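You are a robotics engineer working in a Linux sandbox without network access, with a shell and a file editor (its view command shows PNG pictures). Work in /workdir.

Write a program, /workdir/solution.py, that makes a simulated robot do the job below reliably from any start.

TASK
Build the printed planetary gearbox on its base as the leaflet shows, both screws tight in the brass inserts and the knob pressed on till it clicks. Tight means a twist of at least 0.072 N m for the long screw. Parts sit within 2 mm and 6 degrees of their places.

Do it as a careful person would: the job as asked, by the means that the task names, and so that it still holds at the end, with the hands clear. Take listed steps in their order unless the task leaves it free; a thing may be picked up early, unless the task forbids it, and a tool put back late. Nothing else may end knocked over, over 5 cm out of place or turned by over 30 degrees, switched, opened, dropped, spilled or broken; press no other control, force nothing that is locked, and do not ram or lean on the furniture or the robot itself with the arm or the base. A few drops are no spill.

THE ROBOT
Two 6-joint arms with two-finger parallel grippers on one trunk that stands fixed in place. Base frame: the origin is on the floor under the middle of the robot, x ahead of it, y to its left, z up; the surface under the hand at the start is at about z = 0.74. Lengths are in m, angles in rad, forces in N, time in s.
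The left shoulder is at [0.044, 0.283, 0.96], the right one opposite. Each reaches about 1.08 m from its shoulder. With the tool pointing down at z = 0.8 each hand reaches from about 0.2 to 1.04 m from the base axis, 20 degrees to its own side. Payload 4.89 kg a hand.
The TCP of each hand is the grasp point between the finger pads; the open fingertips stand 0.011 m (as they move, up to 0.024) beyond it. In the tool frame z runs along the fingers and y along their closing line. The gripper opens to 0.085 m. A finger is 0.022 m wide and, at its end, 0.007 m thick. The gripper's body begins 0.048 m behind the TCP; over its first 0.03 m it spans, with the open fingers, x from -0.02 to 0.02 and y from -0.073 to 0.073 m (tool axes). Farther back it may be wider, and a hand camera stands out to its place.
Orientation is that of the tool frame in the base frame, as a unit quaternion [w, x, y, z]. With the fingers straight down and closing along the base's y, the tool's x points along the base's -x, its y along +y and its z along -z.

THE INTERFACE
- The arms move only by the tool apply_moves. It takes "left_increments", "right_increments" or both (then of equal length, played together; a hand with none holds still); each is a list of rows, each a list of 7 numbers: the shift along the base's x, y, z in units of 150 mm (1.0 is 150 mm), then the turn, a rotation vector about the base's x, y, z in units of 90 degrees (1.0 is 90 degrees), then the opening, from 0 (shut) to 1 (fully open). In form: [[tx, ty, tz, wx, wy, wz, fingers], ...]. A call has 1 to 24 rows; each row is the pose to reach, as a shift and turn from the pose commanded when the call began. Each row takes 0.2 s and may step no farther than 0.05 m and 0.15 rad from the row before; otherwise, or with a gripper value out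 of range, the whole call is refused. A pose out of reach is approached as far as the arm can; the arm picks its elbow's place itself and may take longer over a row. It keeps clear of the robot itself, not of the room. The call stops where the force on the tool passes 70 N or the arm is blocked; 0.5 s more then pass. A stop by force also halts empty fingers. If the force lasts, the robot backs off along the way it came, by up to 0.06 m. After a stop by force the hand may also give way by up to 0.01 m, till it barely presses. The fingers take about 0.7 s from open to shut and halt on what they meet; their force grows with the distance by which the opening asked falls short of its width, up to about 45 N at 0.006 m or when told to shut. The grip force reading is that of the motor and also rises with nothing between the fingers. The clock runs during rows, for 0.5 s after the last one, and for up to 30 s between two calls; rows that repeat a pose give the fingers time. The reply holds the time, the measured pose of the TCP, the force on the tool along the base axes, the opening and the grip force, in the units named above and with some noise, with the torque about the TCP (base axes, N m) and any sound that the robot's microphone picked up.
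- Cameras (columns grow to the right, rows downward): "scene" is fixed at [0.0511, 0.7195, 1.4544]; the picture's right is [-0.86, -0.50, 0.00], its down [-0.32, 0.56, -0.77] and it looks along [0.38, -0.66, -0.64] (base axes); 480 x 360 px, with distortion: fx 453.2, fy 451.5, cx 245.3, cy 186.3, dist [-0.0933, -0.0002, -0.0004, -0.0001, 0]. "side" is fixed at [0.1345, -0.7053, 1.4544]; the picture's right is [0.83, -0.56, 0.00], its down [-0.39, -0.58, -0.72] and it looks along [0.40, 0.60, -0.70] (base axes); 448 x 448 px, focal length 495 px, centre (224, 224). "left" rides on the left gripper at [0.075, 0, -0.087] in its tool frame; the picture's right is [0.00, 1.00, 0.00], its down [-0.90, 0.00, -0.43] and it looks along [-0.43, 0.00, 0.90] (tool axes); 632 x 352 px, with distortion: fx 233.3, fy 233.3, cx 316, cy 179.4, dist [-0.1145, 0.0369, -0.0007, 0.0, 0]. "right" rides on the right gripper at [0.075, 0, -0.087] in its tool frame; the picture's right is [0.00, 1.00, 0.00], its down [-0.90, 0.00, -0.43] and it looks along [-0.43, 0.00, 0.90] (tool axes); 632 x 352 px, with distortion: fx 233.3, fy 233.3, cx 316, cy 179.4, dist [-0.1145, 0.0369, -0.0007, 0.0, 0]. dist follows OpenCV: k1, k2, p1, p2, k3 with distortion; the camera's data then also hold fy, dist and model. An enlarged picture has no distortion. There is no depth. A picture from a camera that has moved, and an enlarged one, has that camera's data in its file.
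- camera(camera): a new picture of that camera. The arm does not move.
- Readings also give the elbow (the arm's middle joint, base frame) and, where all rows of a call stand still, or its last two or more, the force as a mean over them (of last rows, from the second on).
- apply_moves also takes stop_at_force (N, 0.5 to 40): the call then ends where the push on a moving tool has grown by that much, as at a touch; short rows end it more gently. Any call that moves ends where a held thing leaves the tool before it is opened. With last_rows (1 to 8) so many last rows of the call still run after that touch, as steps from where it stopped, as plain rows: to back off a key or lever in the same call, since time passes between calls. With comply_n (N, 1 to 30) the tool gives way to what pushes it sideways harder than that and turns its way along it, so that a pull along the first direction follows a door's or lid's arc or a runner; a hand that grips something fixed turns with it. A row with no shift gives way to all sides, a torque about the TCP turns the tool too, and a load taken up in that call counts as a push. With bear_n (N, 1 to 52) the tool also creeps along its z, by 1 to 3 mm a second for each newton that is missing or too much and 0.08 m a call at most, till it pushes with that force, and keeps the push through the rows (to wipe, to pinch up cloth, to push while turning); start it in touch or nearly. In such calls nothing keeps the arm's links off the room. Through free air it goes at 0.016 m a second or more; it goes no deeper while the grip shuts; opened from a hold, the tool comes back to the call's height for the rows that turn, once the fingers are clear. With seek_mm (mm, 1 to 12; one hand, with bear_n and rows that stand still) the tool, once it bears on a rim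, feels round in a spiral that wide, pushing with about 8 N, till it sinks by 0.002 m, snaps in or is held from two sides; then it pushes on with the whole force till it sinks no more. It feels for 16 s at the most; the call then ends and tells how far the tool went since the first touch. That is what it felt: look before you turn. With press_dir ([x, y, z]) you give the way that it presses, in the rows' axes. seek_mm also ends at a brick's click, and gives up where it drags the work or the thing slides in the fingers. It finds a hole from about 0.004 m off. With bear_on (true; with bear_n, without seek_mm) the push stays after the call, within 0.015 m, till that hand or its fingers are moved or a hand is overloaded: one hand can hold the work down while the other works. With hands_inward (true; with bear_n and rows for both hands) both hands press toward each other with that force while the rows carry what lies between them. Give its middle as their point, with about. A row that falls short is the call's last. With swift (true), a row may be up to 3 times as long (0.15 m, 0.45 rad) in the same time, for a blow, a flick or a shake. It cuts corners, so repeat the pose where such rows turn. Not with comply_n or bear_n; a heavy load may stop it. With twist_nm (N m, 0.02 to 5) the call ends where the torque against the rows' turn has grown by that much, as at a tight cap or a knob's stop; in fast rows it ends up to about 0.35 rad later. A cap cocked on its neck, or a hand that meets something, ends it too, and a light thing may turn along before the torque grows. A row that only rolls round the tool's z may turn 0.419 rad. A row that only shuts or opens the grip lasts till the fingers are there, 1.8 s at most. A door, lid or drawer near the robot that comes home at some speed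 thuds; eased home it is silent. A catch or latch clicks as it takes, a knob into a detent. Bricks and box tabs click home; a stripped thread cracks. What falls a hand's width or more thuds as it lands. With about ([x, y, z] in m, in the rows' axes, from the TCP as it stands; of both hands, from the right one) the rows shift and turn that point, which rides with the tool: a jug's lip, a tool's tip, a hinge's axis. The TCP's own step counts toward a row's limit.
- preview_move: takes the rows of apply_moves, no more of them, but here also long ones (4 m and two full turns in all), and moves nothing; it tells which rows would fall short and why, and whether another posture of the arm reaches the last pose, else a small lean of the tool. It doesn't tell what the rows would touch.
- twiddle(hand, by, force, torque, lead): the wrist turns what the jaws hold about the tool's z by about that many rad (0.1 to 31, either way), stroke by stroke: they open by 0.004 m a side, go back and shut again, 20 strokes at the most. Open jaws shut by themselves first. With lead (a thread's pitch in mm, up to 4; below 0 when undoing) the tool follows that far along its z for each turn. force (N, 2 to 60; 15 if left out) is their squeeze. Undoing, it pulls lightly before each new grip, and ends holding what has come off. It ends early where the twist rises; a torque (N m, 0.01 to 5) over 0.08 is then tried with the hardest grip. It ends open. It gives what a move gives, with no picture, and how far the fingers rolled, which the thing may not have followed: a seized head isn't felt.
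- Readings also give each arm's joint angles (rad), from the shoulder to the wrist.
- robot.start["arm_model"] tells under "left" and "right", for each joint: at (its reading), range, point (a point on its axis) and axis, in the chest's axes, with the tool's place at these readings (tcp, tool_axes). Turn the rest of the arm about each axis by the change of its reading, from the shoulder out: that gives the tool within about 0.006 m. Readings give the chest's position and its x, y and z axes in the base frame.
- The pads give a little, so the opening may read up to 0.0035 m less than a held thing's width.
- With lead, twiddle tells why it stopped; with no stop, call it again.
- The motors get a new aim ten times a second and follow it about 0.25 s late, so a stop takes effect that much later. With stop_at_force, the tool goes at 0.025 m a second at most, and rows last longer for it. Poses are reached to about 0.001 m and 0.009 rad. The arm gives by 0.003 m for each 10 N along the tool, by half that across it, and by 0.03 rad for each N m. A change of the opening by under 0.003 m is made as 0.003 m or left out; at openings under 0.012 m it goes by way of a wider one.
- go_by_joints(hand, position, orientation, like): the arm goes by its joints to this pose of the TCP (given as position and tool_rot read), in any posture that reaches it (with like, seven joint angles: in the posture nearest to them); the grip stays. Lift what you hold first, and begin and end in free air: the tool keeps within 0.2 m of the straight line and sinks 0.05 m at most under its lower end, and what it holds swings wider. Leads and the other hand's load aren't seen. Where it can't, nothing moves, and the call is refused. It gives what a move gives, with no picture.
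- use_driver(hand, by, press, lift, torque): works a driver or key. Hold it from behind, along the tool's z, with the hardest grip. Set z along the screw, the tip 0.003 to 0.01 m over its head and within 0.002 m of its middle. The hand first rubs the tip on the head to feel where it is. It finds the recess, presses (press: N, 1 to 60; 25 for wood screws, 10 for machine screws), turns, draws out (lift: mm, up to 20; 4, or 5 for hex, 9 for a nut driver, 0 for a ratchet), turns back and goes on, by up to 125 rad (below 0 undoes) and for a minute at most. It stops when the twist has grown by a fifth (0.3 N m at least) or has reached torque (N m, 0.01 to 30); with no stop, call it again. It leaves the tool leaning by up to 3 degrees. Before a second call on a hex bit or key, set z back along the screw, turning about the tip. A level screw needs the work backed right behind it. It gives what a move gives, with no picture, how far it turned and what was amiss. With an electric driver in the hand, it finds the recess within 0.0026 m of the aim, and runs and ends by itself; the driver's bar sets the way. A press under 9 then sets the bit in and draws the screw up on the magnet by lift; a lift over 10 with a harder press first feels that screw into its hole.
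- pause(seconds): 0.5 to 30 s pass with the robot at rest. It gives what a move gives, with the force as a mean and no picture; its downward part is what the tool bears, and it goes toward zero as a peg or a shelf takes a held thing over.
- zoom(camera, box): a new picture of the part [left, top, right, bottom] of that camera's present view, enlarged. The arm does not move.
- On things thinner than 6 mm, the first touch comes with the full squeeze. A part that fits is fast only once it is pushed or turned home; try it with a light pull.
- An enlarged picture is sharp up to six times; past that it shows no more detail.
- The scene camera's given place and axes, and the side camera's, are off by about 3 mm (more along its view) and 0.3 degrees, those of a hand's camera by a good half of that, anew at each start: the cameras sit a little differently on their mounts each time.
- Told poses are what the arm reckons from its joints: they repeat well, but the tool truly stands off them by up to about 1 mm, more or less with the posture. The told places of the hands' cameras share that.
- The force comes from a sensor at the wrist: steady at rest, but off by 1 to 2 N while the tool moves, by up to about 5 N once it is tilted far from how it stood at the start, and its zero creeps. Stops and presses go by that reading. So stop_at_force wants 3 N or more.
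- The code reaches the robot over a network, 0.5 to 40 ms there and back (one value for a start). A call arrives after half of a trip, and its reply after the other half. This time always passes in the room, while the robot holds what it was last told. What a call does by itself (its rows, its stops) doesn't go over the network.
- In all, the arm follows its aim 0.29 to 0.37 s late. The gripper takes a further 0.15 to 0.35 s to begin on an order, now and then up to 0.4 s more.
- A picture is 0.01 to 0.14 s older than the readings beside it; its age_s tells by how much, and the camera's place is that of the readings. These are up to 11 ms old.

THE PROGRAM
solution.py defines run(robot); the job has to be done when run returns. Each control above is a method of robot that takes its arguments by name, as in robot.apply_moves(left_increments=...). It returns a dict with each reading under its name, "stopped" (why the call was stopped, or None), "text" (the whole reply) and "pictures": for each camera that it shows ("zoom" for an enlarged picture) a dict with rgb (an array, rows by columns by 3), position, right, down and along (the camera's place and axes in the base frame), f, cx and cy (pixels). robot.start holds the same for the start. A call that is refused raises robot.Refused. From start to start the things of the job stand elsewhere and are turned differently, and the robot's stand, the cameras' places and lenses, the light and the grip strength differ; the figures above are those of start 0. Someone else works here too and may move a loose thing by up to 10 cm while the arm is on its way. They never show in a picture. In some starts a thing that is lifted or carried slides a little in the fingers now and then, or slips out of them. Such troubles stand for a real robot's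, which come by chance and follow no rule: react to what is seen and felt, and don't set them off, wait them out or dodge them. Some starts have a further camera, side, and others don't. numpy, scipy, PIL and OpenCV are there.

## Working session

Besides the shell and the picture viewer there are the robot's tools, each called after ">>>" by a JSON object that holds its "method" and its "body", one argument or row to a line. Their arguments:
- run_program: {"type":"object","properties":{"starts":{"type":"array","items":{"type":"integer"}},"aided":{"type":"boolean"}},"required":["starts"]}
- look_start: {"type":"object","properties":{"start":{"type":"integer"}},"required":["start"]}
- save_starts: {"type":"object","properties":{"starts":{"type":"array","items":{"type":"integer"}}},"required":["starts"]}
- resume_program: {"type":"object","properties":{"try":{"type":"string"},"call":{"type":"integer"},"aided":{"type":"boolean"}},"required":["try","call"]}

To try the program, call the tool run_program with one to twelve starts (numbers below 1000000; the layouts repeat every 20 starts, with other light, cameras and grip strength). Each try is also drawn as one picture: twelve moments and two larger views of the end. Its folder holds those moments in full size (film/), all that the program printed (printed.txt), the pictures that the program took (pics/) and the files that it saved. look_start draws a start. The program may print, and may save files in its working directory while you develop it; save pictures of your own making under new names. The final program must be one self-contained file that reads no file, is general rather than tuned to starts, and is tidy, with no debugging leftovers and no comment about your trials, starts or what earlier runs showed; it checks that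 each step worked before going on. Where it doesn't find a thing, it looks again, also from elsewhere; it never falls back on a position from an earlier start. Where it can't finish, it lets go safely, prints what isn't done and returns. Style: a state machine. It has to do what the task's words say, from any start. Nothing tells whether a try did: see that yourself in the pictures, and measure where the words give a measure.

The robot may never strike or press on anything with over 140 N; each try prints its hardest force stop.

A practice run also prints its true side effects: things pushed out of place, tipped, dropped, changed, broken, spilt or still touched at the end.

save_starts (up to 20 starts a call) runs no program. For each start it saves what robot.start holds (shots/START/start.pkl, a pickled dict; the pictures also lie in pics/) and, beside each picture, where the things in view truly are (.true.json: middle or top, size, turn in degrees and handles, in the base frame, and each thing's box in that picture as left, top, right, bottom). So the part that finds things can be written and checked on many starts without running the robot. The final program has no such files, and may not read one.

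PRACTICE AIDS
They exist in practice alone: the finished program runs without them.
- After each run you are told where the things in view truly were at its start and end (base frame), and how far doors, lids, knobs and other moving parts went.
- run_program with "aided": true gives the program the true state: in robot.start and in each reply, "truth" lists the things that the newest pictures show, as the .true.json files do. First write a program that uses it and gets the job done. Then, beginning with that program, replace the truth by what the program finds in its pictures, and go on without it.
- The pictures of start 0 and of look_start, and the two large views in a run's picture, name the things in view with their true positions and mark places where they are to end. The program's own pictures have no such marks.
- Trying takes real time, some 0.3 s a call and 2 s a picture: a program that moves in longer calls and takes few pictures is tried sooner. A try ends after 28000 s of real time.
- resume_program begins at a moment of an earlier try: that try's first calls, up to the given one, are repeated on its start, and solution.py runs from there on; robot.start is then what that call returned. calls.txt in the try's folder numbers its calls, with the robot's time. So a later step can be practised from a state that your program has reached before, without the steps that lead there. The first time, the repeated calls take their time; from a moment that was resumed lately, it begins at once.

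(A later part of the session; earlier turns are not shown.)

```bash
cd /workdir; cat src/f_hand.py src/g_room.py src/h_steps.py
```

```text
# ---------------------------------------------------------------- the hands

DOWN = pose(rotation=np.diag([-1.0, 1.0, -1.0]))
FULL_WIDTH = 0.085
UPPER_ARM, FOREARM = 0.425, 0.392
GIVE = 0.3 * MM   # for each newton along the tool


class Trouble(Exception):
    """Something did not go as planned."""


def tip_length(width):
    """How far the fingertips stand beyond the TCP at this opening."""
    return np.sqrt(0.0575 ** 2 - (width / 2 - 0.0055) ** 2) - 0.033


def pointing_down(position, yaw=0.0):
    return pose(position) @ spin(yaw) @ DOWN


def finger_shape(width):
    """The fingers as they block the camera's sight, in the tool's frame."""
    half, tip = width / 2 / MM, tip_length(width) / MM
    shape = Shape()
    for side in (-1, 1):
        shape.box(11.5, 4.2, tip - 38, tip + 0.5, (0, side * (half + 3.5)))
        shape.box(9, 4, tip - 38, tip - 5, (0, side * (half + 10)))
        shape.box(18, 16, tip - 70, tip - 37, (0, side * (half + 14)))
    return shape


def hand_points(width):
    """Points on the hand's surface in the tool's frame, each with the relative margin it needs."""
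    half, tip = width / 2, tip_length(width)
    rows = [(x, half + y, tip, 1) for x in np.linspace(-0.011, 0.011, 6) for y in (0, 0.0035, 0.007)]
    rows += [(x, half + 0.013, tip - 0.006, 1) for x in np.linspace(-0.008, 0.008, 5)]
    rows += [(x, half + y, tip - 0.02, 1) for x in (-0.011, 0, 0.011) for y in (0, 0.007, 0.014)]
    rows += [(x, half + y, tip - 0.04, 1.5) for x in (-0.016, 0, 0.016) for y in (0, 0.012, 0.025)]
    rows += [(x, y, -0.048, 2) for x in (-0.02, 0, 0.02) for y in (0.01, 0.035)]
    rows += [(x, 0.07, -0.07 + 0.45 * width, 2) for x in (-0.013, 0.013)]
    rows += [(x, y, -0.074, 2) for x in (-0.062, -0.04, 0.065, 0.085) for y in (0.005, 0.023)]
    rows += [(0.102, y, -0.088, 2) for y in (0.005, 0.023)]
    rows += [(0.04 * np.cos(a), 0.04 * np.sin(a), z, 2) for a in (0.3, 1.1, 2.0, 2.8) for z in (-0.095, -0.19)]
    rows = np.array(rows)
    return np.vstack([rows, rows * (1, -1, 1, 1)])


class Hand:
    """One arm with its gripper and its camera."""

    def __init__(self, robot, name):
        self.robot, self.name = robot, name
        self.side = 1 if name == "left" else -1
        self.load = None         # the thing that is held
        self.grasp = None        # its pose in the tool's frame, as last measured
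        self.first_grasp = None  # the same when it was gripped or had last moved in the fingers
        self.heard = ""
        self.read(robot.start)
        self.aim, self.opening = self.tool, FULL_WIDTH
        self.shoulder = np.add(robot.start["chest position"], robot.start["arm_model"][name]["point"][0])
        self.lens = robot.start["pictures"][name]
        self.seat = inverse(self.tool) @ camera_pose(self.lens)
        self.mount = np.zeros(7)

    @property
    def held(self):
        return self.tool @ self.grasp

    def read(self, reply):
        w, x, y, z = reply[self.name + "_tool_rot"]
        self.tool = pose(reply[self.name + "_position"], Rotation.from_quat([x, y, z, w]).as_matrix())
        self.width = reply[self.name + "_width"]
        self.force = np.array(reply.get(self.name + "_mean force", reply[self.name + "_force"]))
        self.heard += str(reply.get("heard") or "")
        if self.load and self.width < self.opening + 1.5 * MM:
            self.load.place, self.load.lost = shift(z=TABLE - self.held[2, 3]) @ self.held, True
            self.load, self.aim = None, self.tool
            raise Trouble("it slipped out of the fingers")

    def take(self, thing):
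        """Notes that the fingers have closed on a thing, which centres it between them."""
        self.load, grasp = thing, inverse(self.tool) @ thing.place
        self.grasp = self.first_grasp = shift(y=-carry(grasp, thing.kind.middle)[1]) @ grasp

    def heading(self, tool):
        """The tool's yaw, counted so that it runs through the wrist's range without a jump."""
        middle = -0.5 * self.side
        return middle + wrap(yaw_of(tool @ DOWN) - middle)

    def strain(self, tool):
        """The cost of rolling the wrist away from its easiest heading."""
        return 0.5 * abs(self.heading(tool) + 0.3 * self.side)

    def joints(self, tool):
        """For a tool pose: the direction across the arm's plane, the first wrist joint, and its place in the plane."""
        centre = carry(tool, -0.242 * UP)
        x, y, _ = centre - self.shoulder
        pan = np.arctan2(y, x) + self.side * np.arcsin(min(0.134 / np.hypot(x, y), 1))
        across = np.array([-np.sin(pan), np.cos(pan), 0])
        wrist = centre - 0.1 * unit(np.cross(tool[:3, 2], across))
        return across, wrist, (wrist - self.shoulder) @ np.cross(across, UP), wrist[2] - self.shoulder[2]

    def reaches(self, tool):
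        """Whether the arm gets to a pose, clear of the trunk and of the other arm in its parking place."""
        across, _, out, up = self.joints(tool)
        roll = np.arccos(np.clip(-tool[:3, 0] @ unit(np.cross(tool[:3, 2], across)), -1, 1))
        x, y, _ = carry(tool, [(0, 0, 0), (0, 0, -0.242)]).T
        return (0.155 < np.hypot(out, up) < 0.805 and out > 0.06 and abs(tool[:3, 2] @ across) < 0.85 and roll < 2.7
                and x.min() > 0.19 and (-self.side * y < 0.21 + np.maximum(x - 0.3, 0)).all())

    def arm_points(self, tool):
        """Points under the wrist's housings and the forearm for a tool pose, with their relative margins."""
        across, wrist, out, up = self.joints(tool)
        ahead, distance = np.cross(across, UP), np.hypot(out, up)
        cosine = (UPPER_ARM ** 2 + distance ** 2 - FOREARM ** 2) / (2 * UPPER_ARM * distance)
        slope = np.arctan2(up, out) + np.arccos(np.clip(cosine, -1, 1))
        elbow = self.shoulder + UPPER_ARM * (np.cos(slope) * ahead + np.sin(slope) * UP)
        end, centre = wrist + self.side * 0.13 * across, carry(tool, -0.242 * UP)
        points = [np.linspace(a, b, 1 + int(np.linalg.norm(b - a) / 0.03)) + radius * (s * aside - np.sqrt(1 - s * s) * UP)
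                  for a, b, aside, radius in ((end + 0.04 * ahead, (end + elbow) / 2, across, 0.068),
                                              (wrist, end + self.side * 0.04 * across, ahead, 0.055),
                                              (wrist, centre, across, 0.05))
                  for s in (-0.6, 0, 0.6)]
        return np.pad(np.vstack(points), ((0, 0), (0, 1)), constant_values=2)

    def body_points(self, tool, width):
        """Points on the hand and under the arm for a tool pose, with their relative margins."""
        rows = hand_points(width)
        return np.vstack([np.column_stack([carry(tool, rows[:, :3]), rows[:, 3]]), self.arm_points(tool)])

    def line(self, start, goal, step=0.04):
        """Poses from one tool pose to another, at most a step apart."""
        yaws = np.array([self.heading(start), self.heading(goal)])
        leans = np.array([swing(-start[:3, 2]), swing(-goal[:3, 2])])
        places = np.array([start[:3, 3], goal[:3, 3]])
        angle = abs(yaws[1] - yaws[0]) + np.linalg.norm(leans[1] - leans[0])
        count = max(1, int(np.ceil(max(np.linalg.norm(places[1] - places[0]) / step, angle / 0.135))))
        return [pose(mix @ places, turn(mix @ leans)) @ spin(mix @ yaws) @ DOWN
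                for mix in np.linspace((1, 0), (0, 1), count + 1)[1:]]

    def play(self, poses, **options):
        """Moves the tool through the poses. Returns whether it got through without being stopped."""
        while poses:
            batch = poses[:24]
            rows = [[*((p[:3, 3] - self.aim[:3, 3]) / 0.15), *(turn_vector(p @ inverse(self.aim)) / (np.pi / 2)),
                     self.opening / FULL_WIDTH] for p in batch]
            reply = self.robot.apply_moves(**{self.name + "_increments": np.array(rows).tolist()}, **options)
            self.read(reply)
            if not reply["stopped"]:
                self.aim, poses = batch[-1], poses[24:]
                continue
            nearest = int(np.argmin([np.linalg.norm(p - self.tool) for p in batch]))
            if "held thing" in reply["stopped"]:
                # Fingers that only stood on something have left it; a true loss shows in their width.
                self.aim, poses = self.tool, poses[nearest:]
                self.read(self.robot.pause(seconds=0.5))
            else:
                self.aim = shift(z=(self.tool - batch[nearest])[2, 3]) @ batch[nearest]
                return False
        return True

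    def go(self, *goals, step=0.04, **options):
        """Moves along straight lines through the goals and comes to rest. Returns whether it got there."""
        poses = [self.aim]
        for goal in goals:
            poses += self.line(poses[-1], goal, step)
        arrived = self.play(poses[1:] + poses[-1:] * 2, **options)
        error = self.tool - self.aim
        if np.linalg.norm(self.force) < 2.5 and (np.linalg.norm(error[:3, 3]) > 1.5 * MM
                                                 or np.linalg.norm(error[:3, :3]) > 0.025):
            self.aim = self.tool
        return arrived and np.linalg.norm(error[:3, 3]) < 12 * MM

    def rise(self, height, step=0.02):
        return self.go(shift(z=height) @ self.aim, step=step)

    def bear(self, force, rows=8, **options):
        """Lets the tool creep down until it pushes with the force."""
        self.play([self.aim] * rows, bear_n=force, press_dir=[0, 0, -1], **options)
        self.aim = shift(z=-GIVE * max(self.force[2], 0)) @ self.tool

    def set_fingers(self, width):
        self.opening = min(width, FULL_WIDTH)
        self.play([self.aim] * 3)

    def settle(self, goal, point, tolerance, tries=6):
        """Nudges the tool until a point of its frame stands, seen from above, where the goal has it."""
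        wanted = carry(goal, point)
        for attempt in range(tries):
            error = wanted - carry(self.tool, point)
            if np.hypot(*error[:2]) < tolerance * (1 + attempt / 6) or error[2] < -1.8 * MM:
                return
            aim = pose(0.7 * error) @ self.aim
            self.play([shift(z=2 * MM) @ aim, aim, aim, aim])

    def look(self, points, margin, blinds=()):
        """An enlarged picture of one or more points, with a margin around them."""
        lens, size = self.lens, np.array(self.lens["rgb"].shape[1::-1])
        local = carry(inverse(self.tool @ self.seat), np.atleast_2d(points))
        low, high = ((local[:, :2] - margin) / local[:, 2:]).min(0), ((local[:, :2] + margin) / local[:, 2:]).max(0)
        half = size / np.clip((size / (high - low)).min() / lens["f"], 1.3, 6) / 2
        ray = (low + high) / 2
        focal = lens["f"] * (1 + np.dot(lens.get("dist", (0, 0))[:2], (ray @ ray, (ray @ ray) ** 2)))
        middle = np.clip(ray * focal + (lens["cx"], lens["cy"]), half, size - half)
        picture = self.robot.zoom(camera=self.name, box=[*(middle - half).tolist(), *(middle + half).tolist()])
        return View(picture["pictures"]["zoom"], self.mount, [(finger_shape(self.width), self.tool), *blinds])

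    def look_past(self, points, margin):
        """An enlarged picture of something beyond the thing that is held."""
        return self.look(points, margin, [(self.load.kind.shape, self.held)] if self.load else [])

    def measure_grasp(self):
        """Measures how the held thing sits in the fingers; it may have slid or turned in them."""
        kind, hull = self.load.kind, self.load.kind.hull
        ends = [hull[hull[:, 2] > 0.2], hull[hull[:, 2] < 0.125]] if kind is DRIVER else [hull]
        views = [self.look(carry(self.held, points), 9 * MM) for points in ends]
        found, has_moved = fit_held(kind, views, self.tool, self.first_grasp)
        if found.share < 0.75 * kind.sure:
            raise Trouble("it is not clear how it sits in the fingers")
        self.grasp = inverse(self.tool) @ found.place
        if has_moved:
            self.first_grasp = self.grasp


# ---------------------------------------------------------------- keeping clear

class Thing:
    def __init__(self, kind, place, lost=False):
        self.kind, self.place = kind, place
        self.lost = lost   # whether it has to be looked for

    @property
    def middle(self):
        return carry(self.place, self.kind.middle)

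    @property
    def centre(self):
        return carry(self.place, UP * self.kind.height / 2)

    @property
    def top(self):
        return carry(self.place, UP * self.kind.height)

    @property
    def hull(self):
        return carry(self.place, self.kind.hull)

    @property
    def blind(self):
        return self.kind.shape, self.place


MAP_CELL = 1 * MM
MAP_POINTS = area_points(MAP_CELL, TABLE)


def map_cells(points):
    cells = np.round((points[..., :2] - AREA[0]) / MAP_CELL).astype(int)
    return tuple(np.moveaxis(np.clip(cells, 0, np.array(MAP_POINTS.shape[:2]) - 1), -1, 0))


def height_map(things):
    """How high the things stand over each cell of the table; 0 where there is none."""
    heights = np.zeros(MAP_POINTS.shape[:2], np.float32)
    for thing in things:
        for hull in thing.kind.shape.hulls():
            points = carry(thing.place, hull)
            cells = np.round((points[:, :2] - AREA[0]) / MAP_CELL).astype(np.int32)
            low = np.maximum(cells.min(0), 0)
            patch = heights[low[0]:max(cells[:, 0].max() + 1, 0), low[1]:max(cells[:, 1].max() + 1, 0)]
            if patch.size:
                solid = np.zeros(patch.shape, np.float32)
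                cv2.fillConvexPoly(solid, cv2.convexHull((cells - low)[:, ::-1].copy()), points[:, 2].max())
                np.maximum(patch, solid, out=patch)
    return heights


class Room:
    """Where a survey shows the bare table, and cautious heights for whatever it shows beside the known things."""

    def __init__(self, survey, things):
        bare = np.zeros(MAP_POINTS.shape[:2], np.uint8)
        for index, view in enumerate(survey.views):
            pixels = np.array([view.project(row) for row in MAP_POINTS], np.float32)
            bare |= survey.colour(index, "table", pixels) > 0.5
        bare = cv2.morphologyEx(bare, cv2.MORPH_OPEN, np.ones((5, 5)))
        _, labels, stats, _ = cv2.connectedComponentsWithStats(bare)
        self.bare = (labels == 1 + stats[1:, cv2.CC_STAT_AREA].argmax()).astype(np.uint8)
        top = np.vstack(cv2.findContours(self.bare, cv2.RETR_EXTERNAL, cv2.CHAIN_APPROX_SIMPLE)[0])[:, 0]
        table = np.zeros_like(bare)
        cv2.fillConvexPoly(table, cv2.convexHull(np.vstack([top, top + (0, len(bare))]).astype(np.int32)), 1)
        known = cv2.dilate(height_map(things), np.ones((13, 13))) > 0
        inside = cv2.distanceTransform(table & (1 - bare) & ~known, cv2.DIST_L2, 3) * MAP_CELL
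        self.guessed = np.where(inside > 2 * MM, TABLE + np.minimum(3 * inside, 0.26), 0).astype(np.float32)


class Relief:
    """The heights over the table at one moment."""

    RADII = np.repeat([0, 1, 2, 3, 4.5, 6, 8, 10], 10) * MM
    STENCIL = RADII[:, None] * np.array([(np.cos(a), np.sin(a)) for a in np.arange(80) * 0.64])

    def __init__(self, room, things):
        self.bare, self.known = room.bare, height_map(things)
        self.heights = np.maximum(self.known, room.guessed)

    def gap(self, rows, heights):
        """How far (to 12 mm) the points could shift sideways without touching; below 0 if they touch."""
        margin = rows[:, 3:]
        ground = np.maximum(heights[map_cells(rows[:, None, :2] + self.STENCIL * margin[..., None])], TABLE)
        hits = ground > rows[:, 2:3] - (margin - 1) * 6 * MM
        if hits[:, 0].any():
            return -hits[:, 0].sum() * MM
        return self.RADII[hits.any(0)].min() if hits.any() else 12 * MM

    def allows(self, hand, tool):
        """Whether the arm gets to a pose without touching the table or a known thing. It would not feel that."""
        return hand.reaches(tool) and self.gap(hand.arm_points(tool), self.known) > 5 * MM

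    def cramp(self, hand, tool, width):
        """The cost of the little room that a hand has at a pose."""
        gap = self.gap(hand.body_points(tool, width), self.heights)
        return 12 * MM / gap if gap > 0 else 25 - gap / MM

    def is_clear(self, hand, tool):
        """Whether the hand, with what it holds, is well clear of everything at a pose."""
        rows = hand.body_points(tool, max(hand.width, hand.opening))
        if hand.load:
            held = carry(tool @ hand.grasp, hand.load.kind.hull)
            rows = np.vstack([rows, np.pad(held, ((0, 0), (0, 1)), constant_values=3)])
        return self.gap(rows, self.heights) >= 8 * MM

    def clear_above(self, hand, tool):
        """The pose, raised until the hand is well clear there."""
        while tool[2, 3] < 1.15 and not self.is_clear(hand, tool):
            tool = shift(z=0.01) @ tool
        return tool

    def free_spots(self, near, count):
        """Points on the bare table, far from everything on it and close to the given one."""
        room = cv2.distanceTransform(self.bare & (self.heights < TABLE), cv2.DIST_L2, 3) * MAP_CELL
        merit = np.minimum(room, 0.07) - 0.1 * np.linalg.norm(MAP_POINTS[..., :2] - near, axis=-1)
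        for _ in range(count):
            row, column = np.unravel_index(merit.argmax(), merit.shape)
            cv2.circle(merit, (int(column), int(row)), int(0.07 / MAP_CELL), -1, -1)
            yield MAP_POINTS[row, column]

    def grounds(self, point, reach):
        """The heights (mm over the table) on which a thing near a point is likeliest to lie."""
        around = np.maximum(self.known[map_cells(point + grid(reach, 4 * MM))], TABLE)
        levels, counts = np.unique(np.round((around - TABLE) / MM), return_counts=True)
        return [level for level in levels[np.argsort(-counts)[:2]] if level < 110] or [0]


# ---------------------------------------------------------------- the leaflet

class Step:
    """One part to build in. Heights are in mm.

    seat: how high its lower end stands over the table when it is home
    entry: how far above its seat it may first touch
    slack: how far above its seat it is in far enough to be let go
    spot: where it stands on the base, or the number of a carrier's pin
    twist: how far (rad) it may be turned to and fro to make it go in
    press: the force (N) that pushes it home
    """

    def __init__(self, name, kind, seat, entry, slack, spot=(0, 0), twist=0.0, press=0.0):
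        self.name, self.kind, self.spot, self.twist, self.press = name, kind, spot, twist, press
        self.seat, self.entry, self.slack = seat * MM, entry * MM, slack * MM


def planets(stage, seat):
    return [Step(f"planet {pin + 1} of stage {stage}", PLANET, seat, 11, 6, pin) for pin in range(3)]


STEPS = [
    Step("the bearing in the base", BEARING, 26, 4, 2.3, press=15),
    Step("the output carrier", OUTPUT_CARRIER, 17, 16, 5),
    *planets(1, 41),
    *(Step(f"dowel {n + 1}", DOWEL, 10, 20, 11, spot) for n, spot in enumerate(DOWEL_HOLES)),
    Step("the lower ring", RING, 30, 58, 5, twist=0.02),
    Step("the middle carrier", MIDDLE_CARRIER, 41, 12, 6, twist=0.25),
    *planets(2, 62),
    Step("the upper ring", RING, 54, 34, 5, twist=0.02),
    Step("the sun gear", SUN, 62, 12, 6, twist=0.25),
    Step("the cover", COVER, 78, 26, 2, twist=0.02),
    Step("the bearing in the cover", BEARING, 82, 22, 2.3, press=15),
    *(Step(f"screw {n + 1}", SCREW, 29, 57, 20, spot) for n, spot in enumerate(INSERTS)),
    Step("the screws tightened and the driver back in its block", DRIVER, 0, 64, 10),
    Step("the knob", KNOB, 93, 11, 6, press=38),
]
```

```bash
cd /workdir; cat src/i_bench.py
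```

```text
# ---------------------------------------------------------------- the workbench

SURVEY_STATIONS = [(x, y) for x, way in ((0.575, 1), (0.335, -1)) for y in (-0.48, -0.25, 0.0, 0.2)[::way]]
CARRIERS = (OUTPUT_CARRIER, MIDDLE_CARRIER)
PLAIN = 0.62   # the share of agreeing edges that leaves no doubt


class Bench:
    """What is known about the table, how it is found out, and the ways of the hands over it."""

    def __init__(self, robot):
        self.robot = robot
        self.left, self.right = Hand(robot, "left"), Hand(robot, "right")
        self.hand = self.left
        self.base = self.room = self.first_room = self.first_survey = None
        self.fixtures = {}   # the rack, the board and the driver's block
        self.loose = []      # the driver, and the parts that wait to be built in
        self.built = []      # parts that are home

    def things(self):
        return [self.base, *self.fixtures.values(), *self.loose, *self.built]

    def last(self, *kinds):
        return next(thing for thing in reversed(self.built) if thing.kind in kinds)

    def relief(self, without=None):
        away = (without, self.right.load, self.left.load)
        return Relief(self.room, [thing for thing in self.things() if thing not in away])

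    # ------------------------------------------------------------ getting about

    def travel(self, hand, goal):
        """Takes a hand up, across and down to a pose, as low as is clear of everything."""
        relief, lowest, ways = self.relief(), max(hand.aim[2, 3], goal[2, 3]), []
        for level in [lowest, *np.arange(lowest + 0.02, 1.2, 0.02)]:
            ends = [shift(z=level - end[2, 3]) @ end for end in (hand.aim, goal)]
            line = hand.line(*ends, 0.02)
            if all(relief.is_clear(hand, tool) for tool in [ends[0], *line]):
                ways.append(ends)
                if all(map(hand.reaches, line)):
                    ways = [ends]
                    break
        if not hand.go(*(ways[0] if ways else ends), goal, step=0.025 if hand.load else 0.04):
            raise Trouble("the hand did not get to its place")

    def hover(self, hand, *tools):
        """Takes a hand to one of the poses, raised until it is clear there. The first is preferred, then low ones."""
        relief = self.relief()
        tools = [relief.clear_above(hand, tool) for tool in tools]
        costs = [tool[2, 3] + 0.05 * (i > 0) + 0.002 * i if hand.reaches(tool) else np.inf
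                 for i, tool in enumerate(tools)]
        if min(costs) == np.inf:
            raise Trouble("the place is out of the hand's reach")
        self.travel(hand, tools[np.argmin(costs)])

    def look_at(self, point, yaw, margin, back=0.075, blinds=()):
        """A picture of a point from above, with the tool that far back from it if the arm gets there."""
        over = np.r_[point[:2], max(point[2] + 0.085, 0.86)]
        offsets = (-back, 0), (-0.04, 0.05), (-0.04, -0.05), (0, 0.06), (0, -0.06), (0.04, 0)
        self.hover(self.hand, *(pointing_down(over, yaw) @ shift(x, y) for x, y in offsets),
                   *(pointing_down(over + (x, 0, 0.04)) for x in (0.08, 0.13)))
        return self.hand.look(point, margin, blinds)

    def park(self, hand):
        raised = shift(z=max(1.13 - hand.aim[2, 3], 0)) @ hand.aim
        if not hand.go(raised, pointing_down((0.35, 0.68 * hand.side, 1.15))):
            raise Trouble("the hand did not get out of the way")

    def use(self, hand):
        if hand is not self.hand:
            self.park(self.hand)
            self.hand = hand

    # ------------------------------------------------------------ learning the table

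    def take_survey(self, aside=0.0):
        self.use(self.right)
        hand, views = self.right, []
        hand.opening = FULL_WIDTH
        hand.rise(1.12 - hand.aim[2, 3], 0.04)
        for x, y in np.add(SURVEY_STATIONS, (0.4 * aside, -aside)):
            hand.go(pointing_down((x, y, 1.12)))
            views.append(hand.look((x + 0.006, y, TABLE), 0.215))
        return Survey(views)

    def find_fixtures(self, survey):
        """Notes where the rack, the driver's block and the board are. What stands on them goes with them."""
        guesses = {RACK: survey.find(RACK)}
        guesses[BLOCK] = [shift(*place[:2, 3], TABLE) @ spin(angle)
                          for place in survey.find(DRIVER) for angle in np.arange(0, np.pi, 0.06)]
        guesses[BOARD] = [shift(*place[:2, 3], TABLE) @ spin(angle) @ shift(62 * MM, side * 28 * MM)
                          for place in survey.find(BEARING) for angle in np.arange(0, 2 * np.pi, 0.05)
                          for side in (-1, 1)]
        for kind, poses in guesses.items():
            if not poses:
                continue
            found, known = survey.measure(kind, poses, 3 * MM), self.fixtures.get(kind)
            if known is None:
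                self.fixtures[kind] = Thing(kind, found.place)
            elif found.share > survey.measure(kind, [known.place]).share + 0.1:
                for thing in self.loose:
                    if height_map([known])[map_cells(thing.centre)] > 0:
                        thing.place = found.place @ inverse(known.place) @ thing.place
                known.place = found.place

    def find_things(self, survey, kinds):
        """Notes what stands in the fixtures, the parts of these kinds, and whatever else is there."""
        for kind, fixture in self.fixtures.items():
            fixture.place = survey.measure(kind, [fixture.place]).place
        self.loose = [Thing(kind, self.fixtures[RACK].place @ shift(x * MM, 0, 6 * MM))
                      for kind, x in zip((DOWEL, DOWEL, SCREW, SCREW), RACK_SLOTS)]
        self.loose.append(Thing(DRIVER, self.fixtures[BLOCK].place))
        for kind in kinds:
            self.loose += [Thing(kind, place) for place in survey.find(kind, sum(step.kind is kind for step in STEPS))]
        self.room = Room(survey, self.things())

    def calibrate(self, hand):
        """Finds out how a hand's camera truly sits, from views of the bare base."""
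        self.use(hand)
        top, relief, views = self.base.top, self.relief(), []
        for yaw, back, height in ((0, -0.075, 0.13), (0, 0.02, 0.09), (0.7, 0, 0.18), (1.4, -0.06, 0.1), (-1, 0, 0.1)):
            tool = relief.clear_above(hand, pointing_down(top + UP * height, -hand.side * yaw) @ shift(back))
            if hand.reaches(tool):
                self.travel(hand, tool)
                views.append(hand.look(top, 0.05))
        if len(views) < 3:
            raise Trouble("the base is out of the hand's reach")
        mount, place = calibrate(views, BASE.shape, self.base.place)
        if fit(BASE.shape, views, place, doubts(0.1, 0.1)).share < 0.5:
            raise Trouble("the base is not where it was")
        hand.mount, self.base.place = mount, place

    def inspect(self, part, point):
        """Looks closely, from three sides, for a part that lies near a point."""
        kind, relief = part.kind, self.relief(part)
        over = pointing_down((point[0] + 0.075, point[1], 0.9))
        if not relief.allows(self.hand, over):
            self.use(self.right if relief.allows(self.right, over) or point[1] < 0 else self.left)
        self.hand.opening = FULL_WIDTH
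        grounds = relief.grounds(point, kind.size / 2)
        target = np.r_[point[:2], TABLE + grounds[0] * MM + kind.width / 2]
        views = [self.look_at(target, yaw * self.hand.side, 0.65 * kind.size + 0.025, back)
                 for yaw, back in ((0, 0.075), (-0.6, 0.0), (0.9, 0.01))]
        return rummage(kind, views, target, grounds)

    def likely_places(self, part, aside):
        """The points at which a lost part may be: where it was, what a new survey shows, and on the gearbox."""
        kind = part.kind
        if kind is not DRIVER:
            yield part.centre
        survey = self.take_survey(aside)
        self.find_fixtures(survey)
        self.room = Room(survey, self.things())
        ignored = (height_map([self.base]) > 0) | (self.first_room.guessed > TABLE + 0.06)
        points = [carry(place, UP * kind.height / 2) for place in survey.find(kind, 8)] if kind.mark else []
        points = [point for point in points if not ignored[map_cells(point)] and self.is_unclaimed(part, point)][:3]
        if aside == 0:
            points += [point for point, _ in survey.changes(self.first_survey, kind, ignored, 6)]
        yield from [*points, self.base.top, part.centre]

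    def is_unclaimed(self, part, point):
        """Whether no other thing of the part's kind is known to be at a point."""
        kind = part.kind
        return all(np.linalg.norm(point[:2] - thing.centre[:2]) > kind.width / 2 + 2 * MM
                   or abs(point[2] - thing.centre[2]) > max(kind.height, 20 * MM)
                   for thing in self.things() if thing.kind is kind and thing is not part)

    def hunt(self, part, aside):
        """Finds a part that is not where it was known to be."""
        finds = []
        for point in self.likely_places(part, aside):
            try:
                found = self.inspect(part, point)
            except Trouble:
                continue
            if found.share > part.kind.sure and self.is_unclaimed(part, carry(found.place, UP * part.kind.height / 2)):
                finds.append(found)
                if found.share > min(part.kind.sure + 0.15, PLAIN):
                    break
        if not finds:
            raise Trouble("it is not to be seen")
        part.place, part.lost = max(finds, key=lambda found: found.share).place, False

    # ------------------------------------------------------------ the gearbox

    def stack_shape(self):
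        """The base with those of its parts that cannot turn or shift on it."""
        shape, back = BASE.shape, inverse(self.base.place)
        for thing in self.built:
            offset = carry(back, thing.place[:3, 3])
            if thing.kind in (BEARING, RING, COVER):
                shape = shape.plus(thing.kind.shape, offset * UP)
            elif thing.kind in CARRIERS:
                shape = shape.plus(Shape().cylinder(23, 16, 35), offset * UP)
        return shape

    def stack_top(self):
        return max((thing.top for thing in (self.base, *self.built) if thing.kind in (BASE, RING, COVER)),
                   key=lambda point: point[2])

    def move_stack(self, place):
        change = place @ inverse(self.base.place)
        for thing in (self.base, *self.built):
            thing.place = change @ thing.place

    def measure_stack(self, hand):
        """Looks at the gearbox and brings its pose up to date. Returns the picture."""
        view = hand.look_past(self.stack_top(), 0.05)
        found = locate(BASE, [view], self.base.place, doubts(3, 0, 0, 0.02), shape=self.stack_shape())
        if found.share < BASE.sure:
            self.base.lost = True
            raise Trouble("the gearbox is not where it was")
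        self.move_stack(found.place)
        return view

    def find_stack(self):
        """Looks for the gearbox from high up, all round where it was."""
        hand, shape, views = self.hand, self.stack_shape(), []
        for y in (-0.04, 0.04):
            self.hover(hand, shift(0.12, y, 0.17) @ pointing_down(self.stack_top()))
            views.append(hand.look_past(self.stack_top(), 0.18))
        places = [self.base.place @ spin(angle) for angle in np.arange(-1.5, 1.6, 0.1)]
        starts = best_of(shape, views, places, grid(0.12, 4 * MM), 4 * MM, 3)
        found = best_fit(locate(BASE, views, start, doubts(5, 0, 0, 0.08), shape=shape)
                         for start in [self.base.place, *starts])
        if found.share < BASE.sure:
            raise Trouble("the gearbox is not to be seen")
        self.move_stack(found.place)
        self.base.lost = False
```

```bash
cd /workdir; sed -n 1,300p src/j_build.py
```

```text
# ---------------------------------------------------------------- the job

HOVER = 0.075
TOOTH = np.pi / 6
BIT = UP * 5 * MM      # the bit's point in the driver's frame
THREAD = 4 * MM        # how far a screw sinks until it is tight
PATIENCE = 9           # troubles in one step before the job is given up


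def grip_styles(kind):
    """The ways in which the pads may lie on a thing, the plainest first: cost, and the tool in the thing's frame."""
    full, tip, styles = kind.middle[2] - kind.tips, tip_length(kind.width), []
    for angle in np.arange(-24, 25) * 0.125:
        margins = [0.011] + [margin for margin in (0.007, 0.0045, 0.003, 0.0016) if angle]
        for margin, side in sorted({(margin, side * (margin < 0.011)) for margin in margins for side in (-1, 1)}):
            depth = full if margin == 0.011 else min(full, margin)
            tool = pose(kind.middle) @ lean(angle) @ DOWN @ shift(side * (0.011 - margin), 0, depth - tip)
            beyond = max(kind.tips - carry(tool, [(-0.011, 0, tip), (0.011, 0, tip)])[:, 2].min(), 0)
            styles.append((10 * abs(angle) + 0.6 * beyond / MM + 0.5 * (0.011 / margin - 1), tool))
    return sorted(styles, key=lambda style: style[0])


def grip_frames(thing):
    """The thing's pose, turned about its axis in the ways in which the jaws can close on it."""
    kind, place = thing.kind, thing.place
    if kind in (RING, COVER, DRIVER):
        angles = np.arange(0, 2 * np.pi, kind.period if tilt_of(place) < 0.5 else np.pi / 2)
    else:
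        angles = np.arange(24) * np.pi / 12 + np.arctan2(place[2, 1], place[2, 0]) * (tilt_of(place) > 0.01)
    return [frame for frame in (place @ spin(angle) for angle in angles) if abs(frame[2, 1]) < 0.4]


def grip_width(kind):
    return max(kind.width + (12 if kind.period else 8) * MM, 14 * MM)


def free_width(kind):
    return max(kind.width + 5 * MM, 12.5 * MM)


class Builder(Bench):
    """The state machine. Each state is a method that returns the name of the next state."""

    def __init__(self, robot):
        super().__init__(robot)
        self.index = 0
        self.troubles = 0
        self.part = None       # the thing being worked with
        self.approach = None   # the tool pose that grips it
        self.goal = None       # its pose when it is home
        self.early = 0.0       # how far above that the hand has to let it go
        self.entrance = None   # its pose just before it goes in
        self.failed = []       # hands and tool poses that did not work in this step
        self.slack_screws = []
        self.steadying = False

    @property
    def step(self):
        return STEPS[min(self.index, len(STEPS) - 1)]

    def run(self, state="survey"):
        while state:
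            try:
                state = getattr(self, state)()
            except (Trouble, self.robot.Refused) as trouble:
                print(f"{self.step.name}: {trouble}")
                self.troubles += 1
                state = "recover" if self.troubles < PATIENCE else "give_up"

    # ------------------------------------------------------------ learning the table

    def survey(self):
        self.right.rise(max(1.12 - self.right.aim[2, 3], 0), 0.04)
        survey = self.take_survey(0.03 * (self.troubles % 3))
        bases, self.fixtures = survey.find(BASE), {}
        self.find_fixtures(survey)
        if not bases or len(self.fixtures) < 3:
            raise Trouble("the base or a stand of the kit is not to be seen")
        self.base = Thing(BASE, bases[0])
        self.find_things(survey, [])
        self.calibrate(self.right)
        for view in survey.views:
            view.correct(self.right.mount)
        self.find_things(survey, [BEARING, *CARRIERS, PLANET, RING, SUN, COVER, KNOB])
        self.calibrate(self.left)
        self.first_survey, self.first_room, self.troubles = survey, self.room, 0
        return "choose"

    def search(self):
        self.hunt(self.part, 0.04 * (self.troubles % 3 == 2))
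        return "choose"

    # ------------------------------------------------------------ taking a part

    def distrust(self, hand, tool):
        """The cost of trying again what has failed."""
        return sum(2 + 5 * (np.linalg.norm(tool - other) < 0.5) for failer, other in self.failed
                   if failer is hand and apart(tool, other) < 0.05)

    def best_grasp(self, thing, hands, near=None):
        """The cost, hand and tool pose of the best way to grip a thing."""
        relief, width, frames = self.relief(thing), grip_width(thing.kind), grip_frames(thing)
        seat = pointing_down(self.seat_of(self.step)[:3, 3] + UP * (thing.kind.tips + 0.024))
        handicaps = {hand: 2 * (hand is not self.hand) + (hand is self.left) + 20 * (not relief.allows(hand, seat))
                     for hand in hands}
        best = np.inf, None, None
        for style_cost, style in grip_styles(thing.kind):
            if style_cost > best[0]:
                break
            for frame, hand in itertools.product(frames, hands):
                tool = frame @ style
                cost = style_cost + 10 * abs(frame[2, 1]) + handicaps[hand]
                if tool[2, 2] > -0.45 or cost > best[0]:
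                    continue
                cost += hand.strain(tool) + self.distrust(hand, tool)
                cost += 0 if near is None else 8 * np.linalg.norm(tool - near)
                if cost < best[0] and hand.reaches(tool @ shift(z=-HOVER)) and relief.allows(hand, tool):
                    cost += max(relief.cramp(hand, tool @ shift(z=-back), width) for back in (0, 0.015, 0.04))
                    best = min(best, (cost, hand, tool), key=lambda option: option[0])
        return best

    def choose(self):
        """Picks the part for the step, and the hand and the grip that suit it best."""
        if self.index == len(STEPS):
            return "finish"
        kind = self.step.kind
        if not any(thing.kind is kind for thing in self.loose):
            self.loose.append(Thing(kind, shift(*self.base.top[:2], TABLE), lost=True))
        parts = [thing for thing in self.loose if thing.kind is kind]
        self.part = next((thing for thing in parts if thing.lost), None)
        if self.part:
            return "search"
        plans, hands = [], [self.right] if kind is DRIVER else [self.left, self.right]
        for thing in parts:
            flips = int(kind.either_way and tilt_of(thing.place) > 1.2)
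            for thing.place in [thing.place] + [thing.place @ shift(z=kind.height) @ lean(np.pi)] * flips:
                plans.append((*self.best_grasp(thing, hands), thing, thing.place))
        _, hand, self.approach, self.part, self.part.place = min(plans, key=lambda plan: plan[0])
        if hand is None:
            self.part.lost = True
            raise Trouble("no hand reaches it")
        self.use(hand)
        return "pick"

    def measure_part(self):
        """Measures the part from above and from where the hand will come."""
        hand, part, kind = self.hand, self.part, self.part.kind
        is_tilted = tilt_of(part.place) > 0.2
        in_hole = not (kind.stands or is_tilted)
        blinds = [thing.blind for thing in (self.base, *self.built, self.fixtures[RACK], self.fixtures[BLOCK])] * in_hole
        margin = 0.7 * (kind.size if is_tilted else kind.width) + 0.015
        views = [self.look_at(part.top if in_hole else part.centre, hand.heading(self.approach), margin, blinds=blinds)]
        self.travel(hand, self.approach @ shift(z=-HOVER))
        views.append(hand.look(part.middle, margin + min(kind.height, 0.08) / 6, blinds))
        doubt = doubts(5, 2 if is_tilted else 0.7, 0.01 if in_hole else 0.3, 0.1 if kind.period or is_tilted else 0)
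        found = locate(kind, views, part.place, doubt)
        if kind.stands and found.share < min(kind.sure + 0.15, PLAIN):
            other = rummage(kind, views, part.centre, self.relief(part).grounds(part.centre, kind.size / 2))
            found = other if other.beats(found) else found
        if found.share < kind.sure or not self.is_unclaimed(part, carry(found.place, UP * kind.height / 2)):
            part.lost = True
            raise Trouble("it is not where it was")
        place = found.place
        part.place = upright(place @ pose(kind.middle)) @ pose(-kind.middle) if tilt_of(place) < 0.1 else place
        if kind.teeth:
            part.place = to_tooth(kind, views, part.place)

    def pick(self):
        hand, part, kind = self.hand, self.part, self.part.kind
        hand.opening = grip_width(kind)
        self.failed.append((hand, self.approach))
        self.measure_part()
        self.failed.pop()
        tool = self.best_grasp(part, [hand], self.approach)[2]
        if tool is None or np.linalg.norm(tool - self.approach) > 0.5:
            raise Trouble("it does not lie as it seemed to")
        self.failed.append((hand, tool))
        hull = carry(inverse(tool) @ part.place, kind.hull)
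        near = tool @ shift(z=-min(tip_length(kind.width) - hull[:, 2].min() + 4 * MM, HOVER))
        if not hand.go(near):
            raise Trouble("the hand did not get to it")
        hand.settle(near, UP * tip_length(kind.width), 0.5 * MM)
        if not hand.go(shift(*(hand.aim - near)[:2, 3]) @ tool, step=3 * MM, stop_at_force=5):
            if np.linalg.norm((hand.tool - tool)[:3, 3]) > 1.8 * MM:
                raise Trouble("the fingers met something")
        hand.set_fingers(kind.width - 3 * MM if kind is BEARING else 0)
        if not max(kind.width - 4 * MM, hand.opening + 1.5 * MM) < hand.width < kind.width + 2 * MM:
            part.lost = True
            raise Trouble("the fingers did not close on it")
        self.failed.pop()
        hand.take(part)
        hand.rise(0.04 if kind.stands else 0.075, 8 * MM)
        hand.measure_grasp()
        return "carry"

    # ------------------------------------------------------------ building it in

    def seat_of(self, step):
        if step.kind is DRIVER:
            return self.fixtures[BLOCK].place
        x, y = np.multiply(PINS[step.spot] if step.kind is PLANET else step.spot, MM)
        if step.kind is PLANET:
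            x, y, _ = carry(inverse(self.base.place) @ self.last(*CARRIERS).place, (x, y, 0))
        return self.base.place @ shift(x, y, step.seat)

    def turns_at(self, step):
        """The poses at its seat that the step's part may take. Gears are turned so that their teeth mesh."""
        seat, kind = self.seat_of(step), step.kind
        first, pitch = 0, kind.period if kind in (RING, COVER, DRIVER) else np.pi / 24
        if kind in (PLANET, MIDDLE_CARRIER, SUN):
            driven = yaw_of(inverse(self.base.place) @ self.last(*CARRIERS).place)
            first, pitch = (TOOTH / 2 - 2 * driven if kind is PLANET else 4 * driven), TOOTH
        return [seat @ spin(first + angle) for angle in np.arange(0, 2 * np.pi - 1e-6, pitch)]

    def best_goal(self, goals, slack, extra_cost):
        """Of poses for the held part the one that suits the hand best: cost, pose, and how early to let go."""
        hand, relief, best = self.hand, self.relief(), (np.inf, None, 0)
        for goal, early in itertools.product(goals, np.linspace(0, slack, 6)):
            tool = shift(z=early) @ goal @ inverse(hand.grasp)
            cost = hand.strain(tool) + 6 * early / slack + extra_cost(goal)
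            if cost < best[0] and hand.reaches(shift(z=0.1) @ tool) and relief.allows(hand, tool):
                cost += relief.cramp(hand, shift(z=0.5 * MM) @ tool, free_width(self.part.kind))
                best = min(best, (cost, goal, early), key=lambda option: option[0])
        return best

    def awkwardness(self, goal):
        """The middle carrier's pins are kept away from the dowels; the driver goes back as it stood."""
        if self.part.kind is MIDDLE_CARRIER:
            return 8 * abs(wrap(yaw_of(inverse(self.base.place) @ goal) - np.pi / 4 - np.pi / 6, np.pi / 3))
        if self.part.kind is DRIVER:
            return 10 * abs(yaw_of(inverse(self.part.place) @ goal))
        return 0

    def measure_carrier(self, view):
        top, count = self.last(*CARRIERS), self.step.spot
        shape = top.kind.shape
        for pin in range(count):
            shape = shape.plus(PLANET.shape, np.r_[PINS[pin], 0] * MM + UP * (top.kind.height - 11 * MM))
        top.place = locate(top.kind, [view], top.place, doubts(2, 0.1, 0.002, 0.5), 2 * MM, shape).place
        for pin in range(count):
            self.built[pin - count].place = self.seat_of(STEPS[self.index - count + pin])

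    def dowel_drift(self, view):
        """How far the dowels' tops stand from where they would if the dowels did not lean in their holes."""
        view.blinds += [thing.blind for thing in (self.base, *self.built) if thing.kind in (BASE, RING)]
        drifts = []
        for dowel in (thing for thing in self.built if thing.kind is DOWEL):
            found = fit(DOWEL.shape, [view], dowel.place, doubts(0.1, 0.3, 0.02), pivot=UP * 0.01)
            drifts.append((carry(found.place, UP * DOWEL.height) - dowel.top)[:2] * (found.share > DOWEL.sure))
        return np.mean(drifts, axis=0)

    def measure_block(self):
        block = self.fixtures[BLOCK]
        found = locate(BLOCK, [self.hand.look_past(block.top, 0.05)], block.place, doubts(3, 0, 0, 0.03), 8 * MM)
        if found.share < BLOCK.sure:
            raise Trouble("the block is not where it was")
        block.place = found.place

    def carry(self):
        """Holds the part over its place, so far back that the camera sees both, and measures both."""
        hand, step, kind = self.hand, self.step, self.part.kind
        leaning = np.arccos(np.clip(-hand.grasp[2, 2], -1, 1))
        if kind is DRIVER and self.slack_screws and leaning < 0.12:
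            return "drive" if self.steadying else "steady"
        cost, self.goal, self.early = self.best_goal(self.turns_at(step), 0.85 * step.slack, self.awkwardness)
        if kind.stands and leaning > 0.1 and (cost > 25 or (kind.teeth and leaning > 0.6)):
            return "set_down"
        if self.goal is None:
            raise Trouble("the hand does not reach its place")
        over = shift(z=step.entry + 0.045) @ self.goal @ inverse(hand.grasp)
        self.hover(hand, over @ shift(-min(kind.width / 2 + 11 * MM, 0.04)), shift(z=0.03) @ over)
        hand.measure_grasp()
        drift = 0, 0
        if kind is DRIVER:
            self.measure_block()
        else:
            view = self.measure_stack(hand)
            if kind is PLANET:
                self.measure_carrier(view)
            elif kind in (RING, COVER):
                drift = self.dowel_drift(view)
        self.goal = min(self.turns_at(step), key=lambda goal: np.linalg.norm(goal - self.goal))
        self.entrance = shift(*drift, step.entry + 3 * MM) @ self.goal
        return "insert"

    def wiggle(self, home, radius, phase):
        """Feels about for the way in, leaning lightly on what is in the way."""
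        hand = self.hand
        press = shift(z=hand.tool[2, 3] - 1.0 * MM - home[2, 3]) @ home
        pivot = pose((press @ hand.grasp)[:3, 3])
        hand.play([shift(*(radius * np.sin(t / 2) * np.array([np.cos(2 * t + phase), np.sin(2 * t + phase)])))
                   @ pivot @ spin(self.step.twist * np.sin(t)) @ inverse(pivot) @ press
                   for t in np.linspace(0, 2 * np.pi, 24)])

    def insert(self):
        hand, step = self.hand, self.step
        above = self.entrance @ inverse(hand.grasp)
        hand.go(shift(z=max((hand.aim - above)[2, 3], 0)) @ above, step=0.02)
        if not hand.go(above, step=5 * MM, stop_at_force=5):
            raise Trouble("it met something on the way down")
```

```bash
cd /workdir; sed -n 300,530p src/j_build.py
```

```text
            raise Trouble("it met something on the way down")
        hand.settle(above, hand.grasp[:3, 3], 0.35 * MM)
        depth = self.early - (5 * MM if self.early == 0 or step.press else 2 * MM)
        home = shift(*(hand.aim - above)[:2, 3], depth) @ self.goal @ inverse(hand.grasp)
        for attempt in range(5):
            hand.go(home, step=1.5 * MM, stop_at_force=5)
            enough = step.slack + 0.25 * MM * attempt if step.press else min(step.slack, self.early + 1.3 * MM)
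            if (hand.held - self.goal)[2, 3] < enough:
                return "release"
            if step.press and attempt % 2 == 0:
                hand.bear(10, 4)
                hand.go(hand.tool)
            elif attempt < 4:
                self.wiggle(home, (0.6 + 0.4 * attempt) * MM, 2 * attempt + self.troubles)
        raise Trouble("it does not go in")

    def let_go(self, place):
        hand = self.hand
        hand.load.place, hand.load = place, None
        hand.set_fingers(free_width(self.part.kind))
        hand.rise(0.03, 8 * MM)

    def release(self):
        self.let_go(self.goal)
        return "press" if self.step.press else "check"

    def press(self):
        """Pushes the part home with the fingertips."""
        hand, part = self.hand, self.part
        hand.opening = 12.5 * MM
        down = pointing_down(part.top + UP * tip_length(hand.opening), hand.heading(hand.aim))
        hand.go(shift(z=0.03) @ down, shift(z=9 * MM) @ down, step=8 * MM)
        hand.go(shift(z=-5 * MM) @ down, step=1.5 * MM, stop_at_force=5)
        hand.bear(self.step.press)
        if part.kind is KNOB and "click" not in hand.heard:
            hand.bear(50)
        hand.go(shift(z=0.03) @ down, step=0.01)
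        return "check"

    def check(self):
        """Makes sure that the part is home, from other sides too if the first look leaves a doubt."""
        hand, part, kind = self.hand, self.part, self.part.kind
        blinds = [thing.blind for thing in (self.base, *self.built, self.fixtures[BLOCK])]
        margin, doubt = 0.65 * kind.width + 0.015, doubts(0.3, 3, 0.02, 0.3 if kind.period else 0)
        hand.rise(0.03)
        views = [hand.look(part.top, margin, blinds)]
        for yaw in (0.8, -0.8, None):
            place, share, _ = locate(kind, views, part.place, doubt, 2 * MM)
            if share > 0.6 * kind.sure and abs((place - part.place)[2, 3]) < 1.6 * MM and tilt_of(place) < 0.07:
                break
            if yaw is None:
                part.lost = True
                raise Trouble("it does not sit in its place")
            views.append(self.look_at(part.top, yaw, margin, 0.0, blinds))
            doubt[:2] = 1 * MM
        if kind is DRIVER:
            return "check_screws"
        if kind in CARRIERS:
            part.place = upright(place)
        if kind is SCREW:
            self.slack_screws.append(part)
        self.loose.remove(part)
        self.built.append(part)
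        return "advance"

    def advance(self):
        self.index, self.troubles, self.failed = self.index + 1, 0, []
        self.left.heard = self.right.heard = ""
        return "choose"

    def lower_to(self, place, early=0.0):
        """Stands the held part at a pose and lets it go, unless something is in the way."""
        hand = self.hand
        tool = shift(z=early) @ place @ inverse(hand.grasp)
        self.hover(hand, shift(z=0.02) @ tool)
        hand.go(shift(z=-2 * MM) @ tool, step=3 * MM, stop_at_force=4)
        if (hand.tool - tool)[2, 3] > 0.015:
            raise Trouble("there is something in the way")
        self.let_go(place)

    def set_down(self):
        """Puts the part on a free spot of the table, as upright as the hand can, to be gripped anew."""
        hand, part = self.hand, self.part
        frame = hand.grasp @ spin(np.arctan2(-hand.grasp[1, 0], hand.grasp[1, 1]))
        leaning = np.arctan2(-frame[2, 0], -frame[2, 2])
        goals = [spin(yaw) @ lean(tilt * np.sign(leaning)) @ inverse(frame) @ hand.grasp
                 for tilt in np.arange(0, abs(leaning) + 0.01, 0.15) for yaw in np.arange(12) * np.pi / 6]
        goals = [shift(z=TABLE - carry(goal, part.kind.hull)[:, 2].min()) @ goal for goal in goals]
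        options = [self.best_goal([shift(*spot[:2]) @ goal for goal in goals], 5 * MM, lambda goal: 9 * tilt_of(goal))
                   for spot in self.relief().free_spots((0.42, 0.05 * hand.side), 4)]
        _, goal, early = min(enumerate(options), key=lambda option: option[0] + option[1][0])[1]
        if goal is None:
            raise Trouble("there is no place to put it down")
        self.lower_to(goal, early)
        part.lost, self.troubles = tilt_of(goal) > 0.2, self.troubles + 1
        return "choose" if self.troubles < PATIENCE else "give_up"

    # ------------------------------------------------------------ tightening

    def withdraw_driver(self):
        hand = self.right
        self.hover(hand, shift(z=0.1) @ self.part.place @ inverse(hand.grasp))

    def steady(self):
        """Stands the left hand's fingertips on the base plate, so that the driver cannot spin the gearbox."""
        hand, relief, options = self.left, self.relief(), []
        toward = unit((hand.shoulder - self.base.top) * (1, 1, 0) + (0, 0.3, 0))
        for quarter, angle in itertools.product(range(4), (0.6, 0.75, 0.5)):
            out, width = ((0.055, 0.044), (0.039, 0.074))[quarter % 2]
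            side = self.base.place @ spin(quarter * np.pi / 2)
            tool = side @ shift(-out, 0, 0.01) @ lean(-angle) @ DOWN @ shift(-0.011, 0, -tip_length(width))
            if hand.reaches(shift(z=0.1) @ tool) and relief.allows(hand, tool) and side[:3, 0] @ toward < 0:
                cost = relief.cramp(hand, shift(z=2 * MM) @ tool, width) + self.distrust(hand, tool)
                options.append((cost + 4 * side[:3, 0] @ toward + 3 * abs(angle - 0.6), tool, width))
        if not options:
            raise Trouble("the left hand cannot hold the base")
        _, tool, hand.opening = min(options, key=lambda option: option[0])
        stance = inverse(self.base.place) @ tool
        self.withdraw_driver()
        self.steadying = True
        self.failed.append((hand, tool))
        self.hover(hand, shift(z=0.06) @ tool @ shift(z=-0.05))
        self.measure_stack(hand)
        tool = self.base.place @ stance
        if hand.go(shift(z=0.01) @ tool @ shift(z=-0.05), shift(z=0.01) @ tool, step=0.01, stop_at_force=6):
            hand.go(shift(z=-5 * MM) @ tool, step=2 * MM, stop_at_force=5)
        if np.linalg.norm((hand.tool - tool)[:3, 3]) > 4 * MM:
            raise Trouble("the left hand did not get to the base plate")
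        self.failed.pop()
        hand.bear(22, bear_on=True)
        return "drive"

    def stop_steadying(self):
        if self.steadying:
            hand = self.left
            if self.right.load:
                self.withdraw_driver()
            hand.go(shift(z=0.01) @ hand.tool, shift(z=0.05) @ hand.tool @ shift(z=-0.06), step=0.01)
            self.park(hand)
            self.steadying = False

    def drive(self):
        """Tightens a screw. The driver's camera side is turned away from the hand that steadies."""
        hand, screw = self.right, self.slack_screws[0]
        bearing = spin(yaw_of(pointing_down((0, 0, 0), np.pi / 2) @ hand.grasp)) @ pose(-BIT)
        self.hover(hand, pose(screw.top + UP * 0.03) @ bearing @ inverse(hand.grasp))
        hand.measure_grasp()
        self.measure_stack(hand)
        found = locate(SCREW, [hand.look_past(screw.top, 0.025)], screw.place, doubts(1, 0.3), 2 * MM, SCREW_HEAD)
        head = carry(found.place, UP * SCREW.height) if found.share > SCREW.sure else screw.top
        above = pose(head + UP * 5 * MM) @ bearing @ inverse(hand.grasp)
        if not hand.go(shift(z=0.02) @ above, above, step=5 * MM, stop_at_force=6):
            raise Trouble("the bit met something")
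        hand.settle(above, carry(hand.grasp, BIT), 0.4 * MM)
        reply = self.robot.use_driver(hand=hand.name, by=60, press=14, lift=4, torque=0.3)
        hand.read(reply)
        hand.aim = hand.tool
        hand.rise(0.03, 0.01)
        if "twist has grown" not in str(reply["stopped"]):
            raise Trouble("the driver did not run the screw tight")
        self.slack_screws.remove(screw)
        if not self.slack_screws:
            self.stop_steadying()
        return "carry"

    def check_screws(self):
        """Makes sure, in slanting views from two sides, that both heads have come down on the cover."""
        screws, blinds = [thing for thing in self.built if thing.kind is SCREW], [self.last(COVER).blind]
        self.hand.opening, views = FULL_WIDTH, []
        for yaw in (0.8, -0.8):
            self.look_at(self.last(SUN).top, yaw, 0.04, -0.01)
            self.measure_stack(self.hand)
            views.append([self.hand.look(screw.top, 0.02, blinds) for screw in screws])
        for screw, sights in zip(screws, zip(*views)):
            raised, sunk = (fit(SCREW_HEAD, sights, shift(z=-depth) @ screw.place, doubts(0.5, 0.7))
                            for depth in (0, THREAD))
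            if raised.beats(sunk) and screw not in self.slack_screws:
                self.slack_screws.append(screw)
        if self.slack_screws:
            raise Trouble("a screw is not down")
        return "advance"

    # ------------------------------------------------------------ when things go wrong, and the end

    def back_off(self):
        """Gets the hands out of touch with the work."""
        hand, step = self.hand, self.step
        if hand.load:
            hand.rise(max(TABLE + step.seat + step.entry + 5 * MM - hand.held[2, 3], 0), 4 * MM)
        else:
            hand.set_fingers(max(hand.opening, grip_width(step.kind)))
            hand.go(hand.aim @ shift(z=-0.04), step=0.01)
        self.stop_steadying()

    def recover(self):
        if self.first_survey is None:
            return "survey"
        self.back_off()
        if self.base.lost:
            self.find_stack()
        if self.hand.load:
            return "set_down" if self.troubles % 3 == 0 and self.part.kind.stands else "carry"
        return "choose"

    def give_up(self):
        """Puts what is held back where it came from, or else on a free spot."""
        if self.troubles > PATIENCE + 3:
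            return "report"
        if self.first_survey is not None:
            self.back_off()
        if self.hand.load and self.troubles > PATIENCE:
            return "set_down"
        if self.hand.load:
            self.lower_to(self.part.place)
        return "finish"

    def finish(self):
        self.park(self.hand)
        return "report"

    def report(self):
        left = [step.name for step in STEPS[self.index:]]
        print("Not done: " + "; ".join(left) if left else "The gearbox is built.")


def run(robot):
    Builder(robot).run()
```

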